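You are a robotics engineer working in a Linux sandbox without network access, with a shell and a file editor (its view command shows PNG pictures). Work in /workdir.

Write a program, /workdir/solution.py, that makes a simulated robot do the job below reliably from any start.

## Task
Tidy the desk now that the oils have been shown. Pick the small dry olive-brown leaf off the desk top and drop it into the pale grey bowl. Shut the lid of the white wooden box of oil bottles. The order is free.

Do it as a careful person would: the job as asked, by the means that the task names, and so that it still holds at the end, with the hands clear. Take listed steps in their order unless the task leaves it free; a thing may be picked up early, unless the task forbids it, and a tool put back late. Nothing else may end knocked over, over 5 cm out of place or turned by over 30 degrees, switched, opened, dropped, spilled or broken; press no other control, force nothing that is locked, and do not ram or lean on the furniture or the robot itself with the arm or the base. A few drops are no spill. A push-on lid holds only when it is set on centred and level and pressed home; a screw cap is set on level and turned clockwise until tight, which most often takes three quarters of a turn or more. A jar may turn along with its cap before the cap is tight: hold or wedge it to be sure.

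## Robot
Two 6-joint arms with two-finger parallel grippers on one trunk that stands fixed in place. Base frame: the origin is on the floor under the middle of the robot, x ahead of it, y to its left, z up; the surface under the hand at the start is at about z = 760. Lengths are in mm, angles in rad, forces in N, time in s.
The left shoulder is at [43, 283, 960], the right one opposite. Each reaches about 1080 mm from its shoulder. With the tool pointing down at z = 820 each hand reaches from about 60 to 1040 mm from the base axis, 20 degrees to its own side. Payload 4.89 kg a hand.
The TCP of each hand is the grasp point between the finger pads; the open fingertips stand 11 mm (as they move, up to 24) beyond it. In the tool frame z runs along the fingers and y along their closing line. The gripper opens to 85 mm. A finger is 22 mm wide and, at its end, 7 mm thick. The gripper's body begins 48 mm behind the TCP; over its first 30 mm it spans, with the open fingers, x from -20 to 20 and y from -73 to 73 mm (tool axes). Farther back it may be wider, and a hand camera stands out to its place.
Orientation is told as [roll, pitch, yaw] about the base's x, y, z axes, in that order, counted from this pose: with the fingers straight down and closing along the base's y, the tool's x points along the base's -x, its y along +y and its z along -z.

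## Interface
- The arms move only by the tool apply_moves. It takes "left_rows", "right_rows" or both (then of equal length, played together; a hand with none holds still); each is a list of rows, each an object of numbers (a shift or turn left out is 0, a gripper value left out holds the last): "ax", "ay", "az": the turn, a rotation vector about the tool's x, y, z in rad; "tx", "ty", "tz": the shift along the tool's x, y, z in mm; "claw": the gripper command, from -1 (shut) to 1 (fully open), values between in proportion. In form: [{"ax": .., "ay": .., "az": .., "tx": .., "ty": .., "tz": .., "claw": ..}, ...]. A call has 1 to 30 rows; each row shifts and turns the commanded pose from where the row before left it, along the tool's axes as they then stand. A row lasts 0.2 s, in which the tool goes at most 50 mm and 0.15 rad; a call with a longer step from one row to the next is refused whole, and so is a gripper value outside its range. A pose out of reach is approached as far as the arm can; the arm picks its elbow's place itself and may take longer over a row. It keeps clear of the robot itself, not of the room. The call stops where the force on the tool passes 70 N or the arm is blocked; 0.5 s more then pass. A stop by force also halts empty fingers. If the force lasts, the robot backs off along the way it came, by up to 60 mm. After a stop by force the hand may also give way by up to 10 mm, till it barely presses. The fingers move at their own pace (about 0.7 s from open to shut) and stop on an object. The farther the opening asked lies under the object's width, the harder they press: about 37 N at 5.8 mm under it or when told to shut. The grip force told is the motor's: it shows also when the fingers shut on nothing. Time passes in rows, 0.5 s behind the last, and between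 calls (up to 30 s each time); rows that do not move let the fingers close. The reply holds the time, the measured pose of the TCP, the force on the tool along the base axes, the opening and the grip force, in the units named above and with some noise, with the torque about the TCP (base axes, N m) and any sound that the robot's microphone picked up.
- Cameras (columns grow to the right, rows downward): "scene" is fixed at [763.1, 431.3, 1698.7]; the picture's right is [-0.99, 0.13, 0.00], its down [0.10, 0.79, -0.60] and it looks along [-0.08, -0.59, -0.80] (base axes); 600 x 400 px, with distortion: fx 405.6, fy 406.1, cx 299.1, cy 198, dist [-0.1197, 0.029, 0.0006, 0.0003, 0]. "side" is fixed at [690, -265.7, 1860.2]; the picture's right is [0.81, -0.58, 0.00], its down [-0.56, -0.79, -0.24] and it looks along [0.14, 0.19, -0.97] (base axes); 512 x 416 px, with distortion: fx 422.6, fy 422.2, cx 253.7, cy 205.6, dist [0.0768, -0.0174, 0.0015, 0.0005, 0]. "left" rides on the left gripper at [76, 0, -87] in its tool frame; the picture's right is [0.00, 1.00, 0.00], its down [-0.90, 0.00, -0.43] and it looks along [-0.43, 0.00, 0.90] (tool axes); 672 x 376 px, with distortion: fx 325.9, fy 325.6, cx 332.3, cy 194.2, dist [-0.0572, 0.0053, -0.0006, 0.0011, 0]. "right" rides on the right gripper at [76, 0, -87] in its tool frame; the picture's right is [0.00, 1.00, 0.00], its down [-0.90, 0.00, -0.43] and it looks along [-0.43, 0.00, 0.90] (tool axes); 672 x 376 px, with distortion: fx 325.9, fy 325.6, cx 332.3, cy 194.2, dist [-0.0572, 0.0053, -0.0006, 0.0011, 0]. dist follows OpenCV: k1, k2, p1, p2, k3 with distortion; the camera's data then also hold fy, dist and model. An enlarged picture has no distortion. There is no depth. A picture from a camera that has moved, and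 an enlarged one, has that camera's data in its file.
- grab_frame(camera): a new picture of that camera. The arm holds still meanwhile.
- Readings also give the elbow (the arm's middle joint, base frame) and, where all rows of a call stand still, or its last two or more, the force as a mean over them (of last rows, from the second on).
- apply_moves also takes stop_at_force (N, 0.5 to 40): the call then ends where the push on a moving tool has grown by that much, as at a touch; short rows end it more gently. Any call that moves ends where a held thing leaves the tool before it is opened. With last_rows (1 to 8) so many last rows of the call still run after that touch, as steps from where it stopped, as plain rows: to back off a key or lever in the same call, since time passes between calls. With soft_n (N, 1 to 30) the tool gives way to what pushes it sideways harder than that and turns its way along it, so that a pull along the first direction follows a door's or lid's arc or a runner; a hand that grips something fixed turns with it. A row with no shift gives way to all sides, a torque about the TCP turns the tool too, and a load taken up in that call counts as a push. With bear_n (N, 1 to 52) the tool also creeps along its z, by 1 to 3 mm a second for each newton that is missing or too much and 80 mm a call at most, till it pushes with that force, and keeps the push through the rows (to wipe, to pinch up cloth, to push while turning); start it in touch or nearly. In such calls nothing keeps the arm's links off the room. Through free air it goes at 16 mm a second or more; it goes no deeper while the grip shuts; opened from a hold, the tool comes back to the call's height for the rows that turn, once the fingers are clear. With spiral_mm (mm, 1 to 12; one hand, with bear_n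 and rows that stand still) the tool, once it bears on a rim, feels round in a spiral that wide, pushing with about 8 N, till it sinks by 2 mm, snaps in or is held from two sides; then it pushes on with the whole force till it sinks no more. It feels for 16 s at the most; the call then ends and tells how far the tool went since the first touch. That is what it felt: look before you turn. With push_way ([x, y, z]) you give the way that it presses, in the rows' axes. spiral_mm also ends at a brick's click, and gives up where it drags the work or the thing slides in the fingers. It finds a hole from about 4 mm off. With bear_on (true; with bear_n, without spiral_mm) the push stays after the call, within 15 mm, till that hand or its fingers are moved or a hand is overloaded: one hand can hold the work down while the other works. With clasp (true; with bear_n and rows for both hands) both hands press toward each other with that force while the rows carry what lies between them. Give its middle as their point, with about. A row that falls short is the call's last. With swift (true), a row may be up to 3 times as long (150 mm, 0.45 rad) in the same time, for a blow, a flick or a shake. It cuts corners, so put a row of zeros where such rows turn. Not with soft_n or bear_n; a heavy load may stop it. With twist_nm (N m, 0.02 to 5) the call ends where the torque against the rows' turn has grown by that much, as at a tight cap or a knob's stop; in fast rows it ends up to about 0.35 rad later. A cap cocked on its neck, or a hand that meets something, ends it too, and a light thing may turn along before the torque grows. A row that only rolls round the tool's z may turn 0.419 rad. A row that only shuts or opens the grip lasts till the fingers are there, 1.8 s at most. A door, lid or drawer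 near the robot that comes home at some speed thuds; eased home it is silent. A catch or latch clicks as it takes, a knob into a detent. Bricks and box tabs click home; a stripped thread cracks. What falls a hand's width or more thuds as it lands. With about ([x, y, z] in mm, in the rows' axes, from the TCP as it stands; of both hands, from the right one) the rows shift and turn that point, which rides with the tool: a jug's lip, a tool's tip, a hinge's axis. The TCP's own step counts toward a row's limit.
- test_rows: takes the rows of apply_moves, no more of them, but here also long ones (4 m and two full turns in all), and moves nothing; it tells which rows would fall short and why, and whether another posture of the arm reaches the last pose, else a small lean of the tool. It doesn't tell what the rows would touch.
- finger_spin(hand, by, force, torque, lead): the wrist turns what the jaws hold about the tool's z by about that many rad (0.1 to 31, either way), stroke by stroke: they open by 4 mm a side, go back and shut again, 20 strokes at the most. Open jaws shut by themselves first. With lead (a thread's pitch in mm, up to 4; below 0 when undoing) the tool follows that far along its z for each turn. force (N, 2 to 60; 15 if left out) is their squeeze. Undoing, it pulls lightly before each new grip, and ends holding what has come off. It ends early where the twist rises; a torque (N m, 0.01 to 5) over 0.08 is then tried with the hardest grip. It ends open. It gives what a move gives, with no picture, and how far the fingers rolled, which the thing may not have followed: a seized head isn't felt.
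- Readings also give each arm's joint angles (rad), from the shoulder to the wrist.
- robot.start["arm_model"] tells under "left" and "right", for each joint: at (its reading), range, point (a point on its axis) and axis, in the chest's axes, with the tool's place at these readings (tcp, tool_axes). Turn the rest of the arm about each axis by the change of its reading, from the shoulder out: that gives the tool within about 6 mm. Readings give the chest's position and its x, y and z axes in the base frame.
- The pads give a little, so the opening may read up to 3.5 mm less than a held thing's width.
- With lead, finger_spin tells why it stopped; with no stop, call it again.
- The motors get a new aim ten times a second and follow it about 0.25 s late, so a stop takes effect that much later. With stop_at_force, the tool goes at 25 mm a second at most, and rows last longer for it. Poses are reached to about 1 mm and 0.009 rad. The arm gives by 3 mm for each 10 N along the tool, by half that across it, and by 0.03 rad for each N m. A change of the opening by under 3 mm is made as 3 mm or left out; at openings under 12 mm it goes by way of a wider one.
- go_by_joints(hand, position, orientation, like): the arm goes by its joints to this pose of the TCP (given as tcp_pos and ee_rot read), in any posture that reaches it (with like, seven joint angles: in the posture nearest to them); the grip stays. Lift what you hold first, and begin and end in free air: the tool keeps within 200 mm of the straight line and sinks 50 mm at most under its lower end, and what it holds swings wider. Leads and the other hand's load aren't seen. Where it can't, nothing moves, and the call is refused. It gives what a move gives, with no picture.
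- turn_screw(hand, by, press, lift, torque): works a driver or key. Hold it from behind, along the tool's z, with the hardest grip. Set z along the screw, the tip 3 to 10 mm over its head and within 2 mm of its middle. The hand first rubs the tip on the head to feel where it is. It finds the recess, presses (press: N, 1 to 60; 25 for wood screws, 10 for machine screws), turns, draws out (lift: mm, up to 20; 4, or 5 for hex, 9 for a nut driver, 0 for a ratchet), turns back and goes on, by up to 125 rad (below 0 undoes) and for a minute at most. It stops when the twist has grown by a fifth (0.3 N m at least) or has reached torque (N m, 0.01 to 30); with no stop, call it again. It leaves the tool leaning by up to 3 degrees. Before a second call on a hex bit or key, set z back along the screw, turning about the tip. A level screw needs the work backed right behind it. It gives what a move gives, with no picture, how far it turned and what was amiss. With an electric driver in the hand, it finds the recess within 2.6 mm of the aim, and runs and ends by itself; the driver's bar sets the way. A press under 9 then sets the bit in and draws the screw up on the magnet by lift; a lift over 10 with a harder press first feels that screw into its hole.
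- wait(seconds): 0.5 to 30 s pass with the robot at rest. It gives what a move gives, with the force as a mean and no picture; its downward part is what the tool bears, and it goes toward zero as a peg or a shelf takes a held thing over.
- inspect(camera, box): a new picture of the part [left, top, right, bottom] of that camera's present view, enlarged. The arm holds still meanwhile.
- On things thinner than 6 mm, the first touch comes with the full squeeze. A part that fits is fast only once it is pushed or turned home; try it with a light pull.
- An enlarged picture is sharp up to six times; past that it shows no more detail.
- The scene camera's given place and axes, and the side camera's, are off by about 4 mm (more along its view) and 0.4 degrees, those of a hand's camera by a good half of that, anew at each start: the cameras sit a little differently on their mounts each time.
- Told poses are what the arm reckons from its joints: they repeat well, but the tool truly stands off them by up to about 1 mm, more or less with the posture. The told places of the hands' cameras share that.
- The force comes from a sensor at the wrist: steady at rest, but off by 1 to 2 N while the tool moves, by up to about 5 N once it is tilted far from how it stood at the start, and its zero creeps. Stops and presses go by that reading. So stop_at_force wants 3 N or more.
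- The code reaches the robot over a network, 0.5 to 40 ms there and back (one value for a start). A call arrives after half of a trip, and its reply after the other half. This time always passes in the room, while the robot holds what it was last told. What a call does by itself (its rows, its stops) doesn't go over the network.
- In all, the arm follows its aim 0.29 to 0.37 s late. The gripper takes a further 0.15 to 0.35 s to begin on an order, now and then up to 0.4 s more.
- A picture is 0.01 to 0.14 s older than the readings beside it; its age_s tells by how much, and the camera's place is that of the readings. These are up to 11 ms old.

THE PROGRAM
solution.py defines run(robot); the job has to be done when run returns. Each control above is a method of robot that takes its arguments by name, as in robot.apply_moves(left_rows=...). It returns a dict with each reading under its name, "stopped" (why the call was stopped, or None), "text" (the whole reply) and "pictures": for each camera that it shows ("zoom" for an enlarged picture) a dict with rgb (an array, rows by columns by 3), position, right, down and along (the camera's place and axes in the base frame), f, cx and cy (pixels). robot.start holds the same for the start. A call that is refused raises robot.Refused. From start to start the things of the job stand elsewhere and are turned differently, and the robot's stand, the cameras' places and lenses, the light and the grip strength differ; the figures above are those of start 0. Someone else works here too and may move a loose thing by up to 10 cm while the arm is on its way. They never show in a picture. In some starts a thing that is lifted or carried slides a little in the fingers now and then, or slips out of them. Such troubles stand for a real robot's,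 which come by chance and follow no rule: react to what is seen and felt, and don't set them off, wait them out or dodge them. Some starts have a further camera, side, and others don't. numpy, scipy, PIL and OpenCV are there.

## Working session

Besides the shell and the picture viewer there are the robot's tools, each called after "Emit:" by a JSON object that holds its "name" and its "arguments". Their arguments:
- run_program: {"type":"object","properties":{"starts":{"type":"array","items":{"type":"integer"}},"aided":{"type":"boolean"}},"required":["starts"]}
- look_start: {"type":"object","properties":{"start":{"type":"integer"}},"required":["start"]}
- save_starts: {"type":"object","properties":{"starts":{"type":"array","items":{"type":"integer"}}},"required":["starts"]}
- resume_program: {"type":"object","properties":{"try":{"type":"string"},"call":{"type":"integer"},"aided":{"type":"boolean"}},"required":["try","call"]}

Start 0 reads:
time_s: 0.0
left_tcp_pos: [511.8, 228.4, 1109.6]
left_ee_rot: [0.005, 0.003, -0.007]
left_contact_force: [0.0, 0.0, 0.0]
left_wrist_torque: [0.0, 0.0, 0.0]
left_width: 85.2
left_gripper_force: 0.0
left_joint angles: [0.127, -0.04, 0.0, 1.695, 1.651, 1.576, 0.12]
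left_elbow: [42.0, 415.3, 1385.0]
right_tcp_pos: [527.2, -189.7, 1144.2]
right_ee_rot: [0.0, 0.0, 0.0]
right_contact_force: [0.0, 0.0, 0.0]
right_wrist_torque: [0.0, 0.0, 0.0]
right_width: 85.2
right_gripper_force: 0.0
right_joint angles: [0.197, 0.028, 0.0, 1.539, 1.567, 1.571, 0.197]
right_elbow: [70.0, -411.2, 1384.9]
chest position: [0.1, 0.0, 960.1]
chest axes: [[1.0, 0.0, 0.0], [0.0, 1.0, 0.0], [0.0, 0.0, 1.0]]
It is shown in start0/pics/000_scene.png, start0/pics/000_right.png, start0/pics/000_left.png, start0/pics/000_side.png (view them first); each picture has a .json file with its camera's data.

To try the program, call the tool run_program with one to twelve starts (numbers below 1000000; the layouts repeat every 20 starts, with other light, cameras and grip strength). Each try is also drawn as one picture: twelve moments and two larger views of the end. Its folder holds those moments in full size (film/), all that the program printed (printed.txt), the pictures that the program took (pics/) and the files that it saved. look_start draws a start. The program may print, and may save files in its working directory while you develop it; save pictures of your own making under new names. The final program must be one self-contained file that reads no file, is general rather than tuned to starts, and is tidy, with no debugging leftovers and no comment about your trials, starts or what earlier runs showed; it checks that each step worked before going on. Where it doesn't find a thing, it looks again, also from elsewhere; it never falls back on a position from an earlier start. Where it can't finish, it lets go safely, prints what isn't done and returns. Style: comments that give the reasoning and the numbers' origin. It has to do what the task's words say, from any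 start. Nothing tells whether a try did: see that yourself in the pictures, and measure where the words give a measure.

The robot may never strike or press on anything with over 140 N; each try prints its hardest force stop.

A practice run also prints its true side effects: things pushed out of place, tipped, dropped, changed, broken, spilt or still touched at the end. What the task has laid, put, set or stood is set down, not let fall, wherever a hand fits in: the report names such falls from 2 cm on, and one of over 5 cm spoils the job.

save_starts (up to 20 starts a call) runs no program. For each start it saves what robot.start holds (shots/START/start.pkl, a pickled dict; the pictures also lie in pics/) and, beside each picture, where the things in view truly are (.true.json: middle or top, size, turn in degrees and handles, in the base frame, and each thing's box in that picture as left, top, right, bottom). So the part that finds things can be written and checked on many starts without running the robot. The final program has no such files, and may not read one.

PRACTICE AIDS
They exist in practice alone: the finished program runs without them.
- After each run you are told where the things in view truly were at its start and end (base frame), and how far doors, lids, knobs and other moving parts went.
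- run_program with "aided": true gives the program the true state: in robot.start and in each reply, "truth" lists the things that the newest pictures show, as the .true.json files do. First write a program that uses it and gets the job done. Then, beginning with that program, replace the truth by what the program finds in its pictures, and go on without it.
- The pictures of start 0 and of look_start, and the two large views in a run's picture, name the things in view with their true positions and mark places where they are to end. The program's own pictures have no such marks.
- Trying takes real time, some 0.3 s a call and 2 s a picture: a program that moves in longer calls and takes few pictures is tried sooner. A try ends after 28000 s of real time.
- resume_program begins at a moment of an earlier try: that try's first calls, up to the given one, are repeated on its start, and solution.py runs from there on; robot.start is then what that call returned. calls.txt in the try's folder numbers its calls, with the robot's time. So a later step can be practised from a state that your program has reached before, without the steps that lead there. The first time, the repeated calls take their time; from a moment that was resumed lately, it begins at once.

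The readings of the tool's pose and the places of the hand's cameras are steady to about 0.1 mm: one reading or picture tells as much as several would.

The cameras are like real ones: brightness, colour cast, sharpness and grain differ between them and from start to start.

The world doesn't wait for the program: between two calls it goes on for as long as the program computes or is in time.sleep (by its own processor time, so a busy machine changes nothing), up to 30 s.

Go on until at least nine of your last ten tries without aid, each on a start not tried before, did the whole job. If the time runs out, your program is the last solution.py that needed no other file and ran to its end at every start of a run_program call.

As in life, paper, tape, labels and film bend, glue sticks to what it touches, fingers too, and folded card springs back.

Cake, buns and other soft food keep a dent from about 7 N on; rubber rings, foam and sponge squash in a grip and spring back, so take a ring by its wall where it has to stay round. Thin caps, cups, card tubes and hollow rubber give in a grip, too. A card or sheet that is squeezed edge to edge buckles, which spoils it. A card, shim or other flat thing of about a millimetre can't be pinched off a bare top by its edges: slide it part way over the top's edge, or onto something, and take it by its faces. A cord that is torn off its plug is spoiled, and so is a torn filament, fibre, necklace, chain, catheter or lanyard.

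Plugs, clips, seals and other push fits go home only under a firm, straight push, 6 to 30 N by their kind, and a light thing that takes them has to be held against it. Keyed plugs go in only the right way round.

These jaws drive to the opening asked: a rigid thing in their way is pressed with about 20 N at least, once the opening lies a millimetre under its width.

```bash
cd /workdir; ls -laR . | head -50; for f in start0/pics/*.json; do echo $f; cat $f; echo; done; nproc; free -g; python3 -c "import cv2, scipy, numpy; print(cv2.__version__, scipy.__version__, numpy.__version__)"
```

```text
.:
total 16
drwxr-xr-x  4 agent agent 4096 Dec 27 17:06 .
drwxr-xr-x 22 root  root  4096 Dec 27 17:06 ..
drwxr-xr-x  2 agent agent 4096 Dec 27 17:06 pics
drwxr-xr-x  3 agent agent 4096 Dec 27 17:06 start0

./pics:
total 8
drwxr-xr-x 2 agent agent 4096 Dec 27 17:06 .
drwxr-xr-x 4 agent agent 4096 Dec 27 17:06 ..

./start0:
total 12
drwxr-xr-x 3 agent agent 4096 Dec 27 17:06 .
drwxr-xr-x 4 agent agent 4096 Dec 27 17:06 ..
drwxr-xr-x 2 agent agent 4096 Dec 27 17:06 pics

./start0/pics:
total 1432
drwxr-xr-x 2 agent agent   4096 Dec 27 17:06 .
drwxr-xr-x 3 agent agent   4096 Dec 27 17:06 ..
-rw-r--r-- 1 agent agent    270 Jan  1  1970 000_left.json
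-rw-r--r-- 1 agent agent 359096 Jan  1  1970 000_left.png
-rw-r--r-- 1 agent agent    269 Jan  1  1970 000_right.json
-rw-r--r-- 1 agent agent 381392 Jan  1  1970 000_right.png
-rw-r--r-- 1 agent agent    273 Jan  1  1970 000_scene.json
-rw-r--r-- 1 agent agent 370177 Jan  1  1970 000_scene.png
-rw-r--r-- 1 agent agent    275 Jan  1  1970 000_side.json
-rw-r--r-- 1 agent agent 320316 Jan  1  1970 000_side.png
start0/pics/000_left.json
{"position": [435.9, 228.2, 1196.7], "right": [0.0054, 1.0, 0.0061], "down": [0.9037, -0.0074, 0.428], "along": [0.428, 0.0032, -0.9038], "f": 325.9, "cx": 332.3, "cy": 194.2, "fy": 325.6, "dist": [-0.0572, 0.0053, -0.0006, 0.0011, 0], "model": "radial", "age_s": 0.014}
start0/pics/000_right.json
{"position": [451.7, -190.2, 1230.8], "right": [-0.0015, 1.0, 0.0007], "down": [0.903, 0.001, 0.4297], "along": [0.4297, 0.0013, -0.903], "f": 325.9, "cx": 332.3, "cy": 194.2, "fy": 325.6, "dist": [-0.0572, 0.0053, -0.0006, 0.0011, 0], "model": "radial", "age_s": 0.04}
start0/pics/000_scene.json
{"position": [763.1, 431.3, 1698.7], "right": [-0.9916, 0.1292, 0.0], "down": [0.1035, 0.7944, -0.5985], "along": [-0.0773, -0.5934, -0.8012], "f": 405.6, "cx": 299.1, "cy": 198.0, "fy": 406.1, "dist": [-0.1197, 0.029, 0.0006, 0.0003, 0], "model": "radial", "age_s": 0.026}
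start0/pics/000_side.json
{"position": [690.0, -265.7, 1860.2], "right": [0.8142, -0.5806, 0.0], "down": [-0.5643, -0.7914, -0.2353], "along": [0.1366, 0.1916, -0.9719], "f": 422.6, "cx": 253.7, "cy": 205.6, "fy": 422.2, "dist": [0.0768, -0.0174, 0.0015, 0.0005, 0], "model": "radial", "age_s": 0.016}
2
               total        used        free      shared  buff/cache   available
Mem:               3           0           3           0           0           3
Swap:              0           0           0
4.12.0 1.16.1 2.3.5
```

View /workdir/start0/pics/000_scene.png

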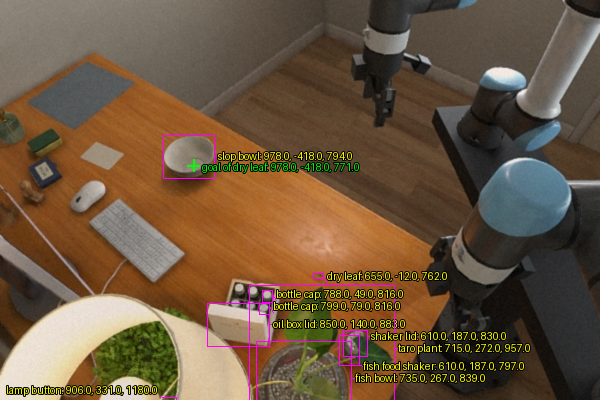

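View /workdir/start0/pics/000_right.png

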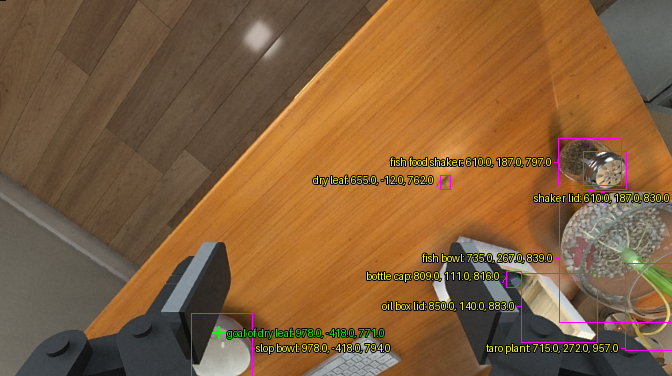

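View /workdir/start0/pics/000_left.png

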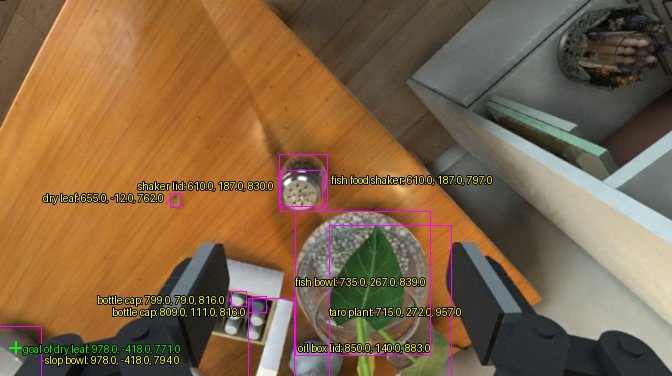

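View /workdir/start0/pics/000_side.png

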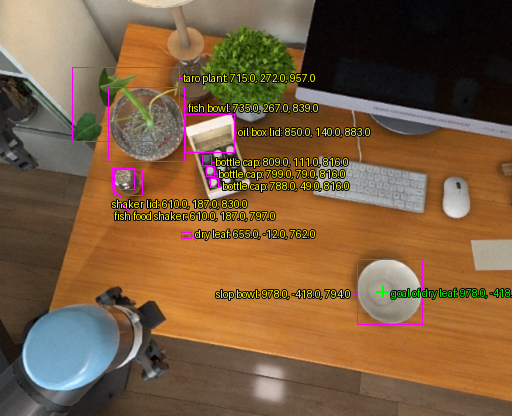

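Emit:
{"name": "save_starts", "arguments": {"starts": [0,1,2,3,4,5,6,7,8,9,10,11,12,13,14,15,16,17,18,19]}}

```text
shots/0: start.pkl, pics/000_scene.true.json, pics/000_right.true.json, pics/000_left.true.json, pics/000_side.true.json
shots/1: start.pkl, pics/000_scene.true.json, pics/000_right.true.json, pics/000_left.true.json, pics/000_side.true.json
shots/2: start.pkl, pics/000_scene.true.json, pics/000_right.true.json, pics/000_left.true.json, pics/000_side.true.json
shots/3: start.pkl, pics/000_scene.true.json, pics/000_right.true.json, pics/000_left.true.json, pics/000_side.true.json
shots/4: start.pkl, pics/000_scene.true.json, pics/000_right.true.json, pics/000_left.true.json, pics/000_side.true.json
shots/5: start.pkl, pics/000_scene.true.json, pics/000_right.true.json, pics/000_left.true.json, pics/000_side.true.json
shots/6: start.pkl, pics/000_scene.true.json, pics/000_right.true.json, pics/000_left.true.json, pics/000_side.true.json
shots/7: start.pkl, pics/000_scene.true.json, pics/000_right.true.json, pics/000_left.true.json, pics/000_side.true.json
shots/8: start.pkl, pics/000_scene.true.json, pics/000_right.true.json, pics/000_left.true.json, pics/000_side.true.json
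shots/9: start.pkl, pics/000_scene.true.json, pics/000_right.true.json, pics/000_left.true.json, pics/000_side.true.json
shots/10: start.pkl, pics/000_scene.true.json, pics/000_right.true.json, pics/000_left.true.json, pics/000_side.true.json
shots/11: start.pkl, pics/000_scene.true.json, pics/000_right.true.json, pics/000_left.true.json, pics/000_side.true.json
shots/12: start.pkl, pics/000_scene.true.json, pics/000_right.true.json, pics/000_left.true.json, pics/000_side.true.json
shots/13: start.pkl, pics/000_scene.true.json, pics/000_right.true.json, pics/000_left.true.json, pics/000_side.true.json
shots/14: start.pkl, pics/000_scene.true.json, pics/000_right.true.json, pics/000_left.true.json, pics/000_side.true.json
shots/15: start.pkl, pics/000_scene.true.json, pics/000_right.true.json, pics/000_left.true.json, pics/000_side.true.json
shots/16: start.pkl, pics/000_scene.true.json, pics/000_right.true.json, pics/000_left.true.json, pics/000_side.true.json
shots/17: start.pkl, pics/000_scene.true.json, pics/000_right.true.json, pics/000_left.true.json, pics/000_side.true.json
shots/18: start.pkl, pics/000_scene.true.json, pics/000_right.true.json, pics/000_left.true.json, pics/000_side.true.json
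shots/19: start.pkl, pics/000_scene.true.json, pics/000_right.true.json, pics/000_left.true.json, pics/000_side.true.json
```

```bash
cd /workdir; ls shots/0 shots/0/pics; cat shots/0/pics/000_side.true.json; echo; python3 -c "
import pickle
s=pickle.load(open('shots/0/start.pkl','rb'))
for k,v in s.items():
    if k=='pictures':
        for c,p in v.items(): print(c,{a:(b if a!='rgb' else b.shape) for a,b in p.items()})
    else: print(k,':',v)
"
```

```text
shots/0:
pics
start.pkl

shots/0/pics:
000_left.json
000_left.png
000_left.true.json
000_right.json
000_right.png
000_right.true.json
000_scene.json
000_scene.png
000_scene.true.json
000_side.json
000_side.png
000_side.true.json
{"time_s": 0.0, "things": [{"name": "dry leaf", "centre": [655.0, -12.0, 762.0], "size": [24.0, 12.0, 3.0], "yaw": -26.0, "tilt": 0, "foot_top_z": [760.0, 763.0], "box": [181, 232, 191, 238]}, {"name": "slop bowl", "centre": [978.0, -418.0, 794.0], "size": [150.0, 148.0, 68.0], "yaw": 45.0, "tilt": 0, "foot_top_z": [760.0, 828.0], "box": [357, 259, 422, 324]}, {"name": "oil box lid", "centre": [850.0, 140.0, 883.0], "handles": [[848.0, 132.0, 943.0]], "moves": "turns", "axis": [-0.96, 0.29, 0.0], "pivot": [847.0, 128.0, 822.0], "now": 86.1, "shut_open": [0.0, 108.0], "box": [185, 114, 234, 152]}, {"name": "taro plant", "centre": [715.0, 272.0, 957.0], "size": [189.0, 212.0, 389.0], "yaw": -45.0, "tilt": 0, "foot_top_z": [763.0, 1152.0], "box": [72, 67, 179, 141]}, {"name": "shaker lid", "centre": [610.0, 187.0, 830.0], "size": [54.0, 51.0, 19.0], "yaw": -35.0, "tilt": 0, "foot_top_z": [821.0, 840.0], "box": [112, 168, 134, 189]}, {"name": "fish food shaker", "centre": [610.0, 187.0, 797.0], "size": [63.0, 60.0, 75.0], "yaw": -35.0, "tilt": 0, "foot_top_z": [760.0, 835.0], "box": [114, 169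, 142, 195]}, {"name": "fish bowl", "centre": [735.0, 267.0, 839.0], "size": [184.0, 184.0, 159.0], "yaw": -45.0, "tilt": 0, "foot_top_z": [760.0, 919.0], "box": [108, 87, 184, 161]}, {"name": "lamp button", "centre": [906.0, 331.0, 1180.0], "handles": [[902.0, 326.0, 1180.0]], "moves": "slides", "axis": [0.71, 0.71, 0.0], "now": -0.0, "shut_open": [0.0, 3.0]}, {"name": "bottle cap", "centre": [809.0, 111.0, 816.0], "size": [21.0, 21.0, 17.0], "yaw": 0.0, "tilt": 0, "foot_top_z": [807.0, 825.0], "box": [202, 155, 211, 165]}, {"name": "bottle cap", "centre": [799.0, 79.0, 816.0], "size": [21.0, 21.0, 17.0], "yaw": 3.0, "tilt": 0, "foot_top_z": [807.0, 825.0], "box": [206, 166, 214, 176]}, {"name": "bottle cap", "centre": [788.0, 49.0, 816.0], "size": [21.0, 21.0, 17.0], "yaw": 15.0, "tilt": 0, "foot_top_z": [807.0, 825.0], "box": [210, 178, 218, 187]}]}
stopped : None
text : time_s: 0.0
left_tcp_pos: [511.8, 228.4, 1109.6]
left_ee_rot: [0.005, 0.003, -0.007]
left_contact_force: [0.0, 0.0, 0.0]
left_wrist_torque: [0.0, 0.0, 0.0]
left_width: 85.2
left_gripper_force: 0.0
left_joint angles: [0.127, -0.04, 0.0, 1.695, 1.651, 1.576, 0.12]
left_elbow: [42.0, 415.3, 1385.0]
right_tcp_pos: [527.2, -189.7, 1144.2]
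right_ee_rot: [0.0, 0.0, 0.0]
right_contact_force: [0.0, 0.0, 0.0]
right_wrist_torque: [0.0, 0.0, 0.0]
right_width: 85.2
right_gripper_force: 0.0
right_joint angles: [0.197, 0.028, 0.0, 1.539, 1.567, 1.571, 0.197]
right_elbow: [70.0, -411.2, 1384.9]
chest position: [0.1, 0.0, 960.1]
chest axes: [[1.0, 0.0, 0.0], [0.0, 1.0, 0.0], [0.0, 0.0, 1.0]]
time_s : 0.0
left_tcp_pos : [511.8, 228.4, 1109.6]
left_ee_rot : [0.005, 0.003, -0.007]
left_contact_force : [0.0, 0.0, 0.0]
left_wrist_torque : [0.0, 0.0, 0.0]
left_width : 85.2
left_gripper_force : 0.0
left_joint angles : [0.127, -0.04, 0.0, 1.695, 1.651, 1.576, 0.12]
left_elbow : [42.0, 415.3, 1385.0]
right_tcp_pos : [527.2, -189.7, 1144.2]
right_ee_rot : [0.0, 0.0, 0.0]
right_contact_force : [0.0, 0.0, 0.0]
right_wrist_torque : [0.0, 0.0, 0.0]
right_width : 85.2
right_gripper_force : 0.0
right_joint angles : [0.197, 0.028, 0.0, 1.539, 1.567, 1.571, 0.197]
right_elbow : [70.0, -411.2, 1384.9]
chest position : [0.1, 0.0, 960.1]
chest axes : [[1.0, 0.0, 0.0], [0.0, 1.0, 0.0], [0.0, 0.0, 1.0]]
scene {'position': array([ 763.1,  431.3, 1698.7]), 'right': array([-0.9916,  0.1292,  0.    ]), 'down': array([ 0.1035,  0.7944, -0.5985]), 'along': array([-0.0773, -0.5934, -0.8012]), 'f': 405.6, 'cx': 299.1, 'cy': 198.0, 'fy': 406.1, 'dist': array([-0.1197,  0.029 ,  0.0006,  0.0003,  0.    ]), 'model': 'radial', 'age_s': 0.026, 'rgb': (400, 600, 3)}
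right {'position': array([ 451.7, -190.2, 1230.8]), 'right': array([-1.5e-03,  1.0e+00,  7.0e-04]), 'down': array([0.903 , 0.001 , 0.4297]), 'along': array([ 0.4297,  0.0013, -0.903 ]), 'f': 325.9, 'cx': 332.3, 'cy': 194.2, 'fy': 325.6, 'dist': array([-0.0572,  0.0053, -0.0006,  0.0011,  0.    ]), 'model': 'radial', 'age_s': 0.04, 'rgb': (376, 672, 3)}
left {'position': array([ 435.9,  228.2, 1196.7]), 'right': array([0.0054, 1.    , 0.0061]), 'down': array([ 0.9037, -0.0074,  0.428 ]), 'along': array([ 0.428 ,  0.0032, -0.9038]), 'f': 325.9, 'cx': 332.3, 'cy': 194.2, 'fy': 325.6, 'dist': array([-0.0572,  0.0053, -0.0006,  0.0011,  0.    ]), 'model': 'radial', 'age_s': 0.014, 'rgb': (376, 672, 3)}
side {'position': array([ 690. , -265.7, 1860.2]), 'right': array([ 0.8142, -0.5806,  0.    ]), 'down': array([-0.5643, -0.7914, -0.2353]), 'along': array([ 0.1366,  0.1916, -0.9719]), 'f': 422.6, 'cx': 253.7, 'cy': 205.6, 'fy': 422.2, 'dist': array([ 0.0768, -0.0174,  0.0015,  0.0005,  0.    ]), 'model': 'radial', 'age_s': 0.016, 'rgb': (416, 512, 3)}
arm_model : {'left': {'at': [0.12706, -0.04084, 0.0, 1.69489, 1.65056, 1.57603, 0.12043], 'range': [[-2.96706, 2.96706], [-1.65806, 1.95477], [0.0, 0.0], [0.03491, 2.86234], [-1.15192, 4.76475], [-2.96706, 2.96706], [-3.05433, 3.05433]], 'point': [[60.0, 420.0, 0.0], [42.5, 283.1, 0.0], [42.5, 283.1, 0.0], [41.9, 415.3, 424.6], [429.4, 365.7, 392.0], [413.3, 239.8, 392.0], [512.2, 227.6, 291.7]], 'axis': [[0.0, 0.0, -1.0], [0.1268, 0.9919, 0.0], [0.0, 0.0, 0.0], [0.1268, 0.9919, 0.0], [-0.1268, -0.9919, 0.0], [0.9919, -0.1268, -0.0036], [0.003, -0.0056, 1.0]], 'slides': [False, False, False, False, False, False, False], 'tcp': [511.8, 228.4, 149.6], 'tool_axes': [[-1.0, 0.0067, 0.003], [0.0067, 1.0, 0.0056], [-0.003, 0.0056, -1.0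]]}, 'right': {'at': [0.19775, 0.02705, 0.0, 1.54025, 1.56678, 1.57062, 0.19775], 'range': [[-2.96706, 2.96706], [-1.65806, 1.95477], [0.0, 0.0], [0.03491, 2.86234], [-1.15192, 4.76475], [-2.96706, 2.96706], [-3.05433, 3.05433]], 'point': [[60.0, -420.0, 0.0], [32.9, -284.7, 0.0], [32.9, -284.7, 0.0], [69.9, -410.9, 424.8], [454.3, -333.9, 426.2], [429.3, -209.3, 426.2], [527.3, -189.7, 326.2]], 'axis': [[0.0, 0.0, 1.0], [-0.1965, 0.9805, 0.0], [0.0, 0.0, 0.0], [-0.1965, 0.9805, 0.0], [0.1965, -0.9805, 0.0], [-0.9805, -0.1965, 0.0006], [-0.0006, 0.0001, -1.0]], 'slides': [False, False, False, False, False, False, False], 'tcp': [527.2, -189.7, 184.1], 'tool_axes': [[-1.0, -0.0001, 0.0006], [-0.0001, 1.0, 0.0001], [-0.0006, 0.0001, -1.0]]}}
```

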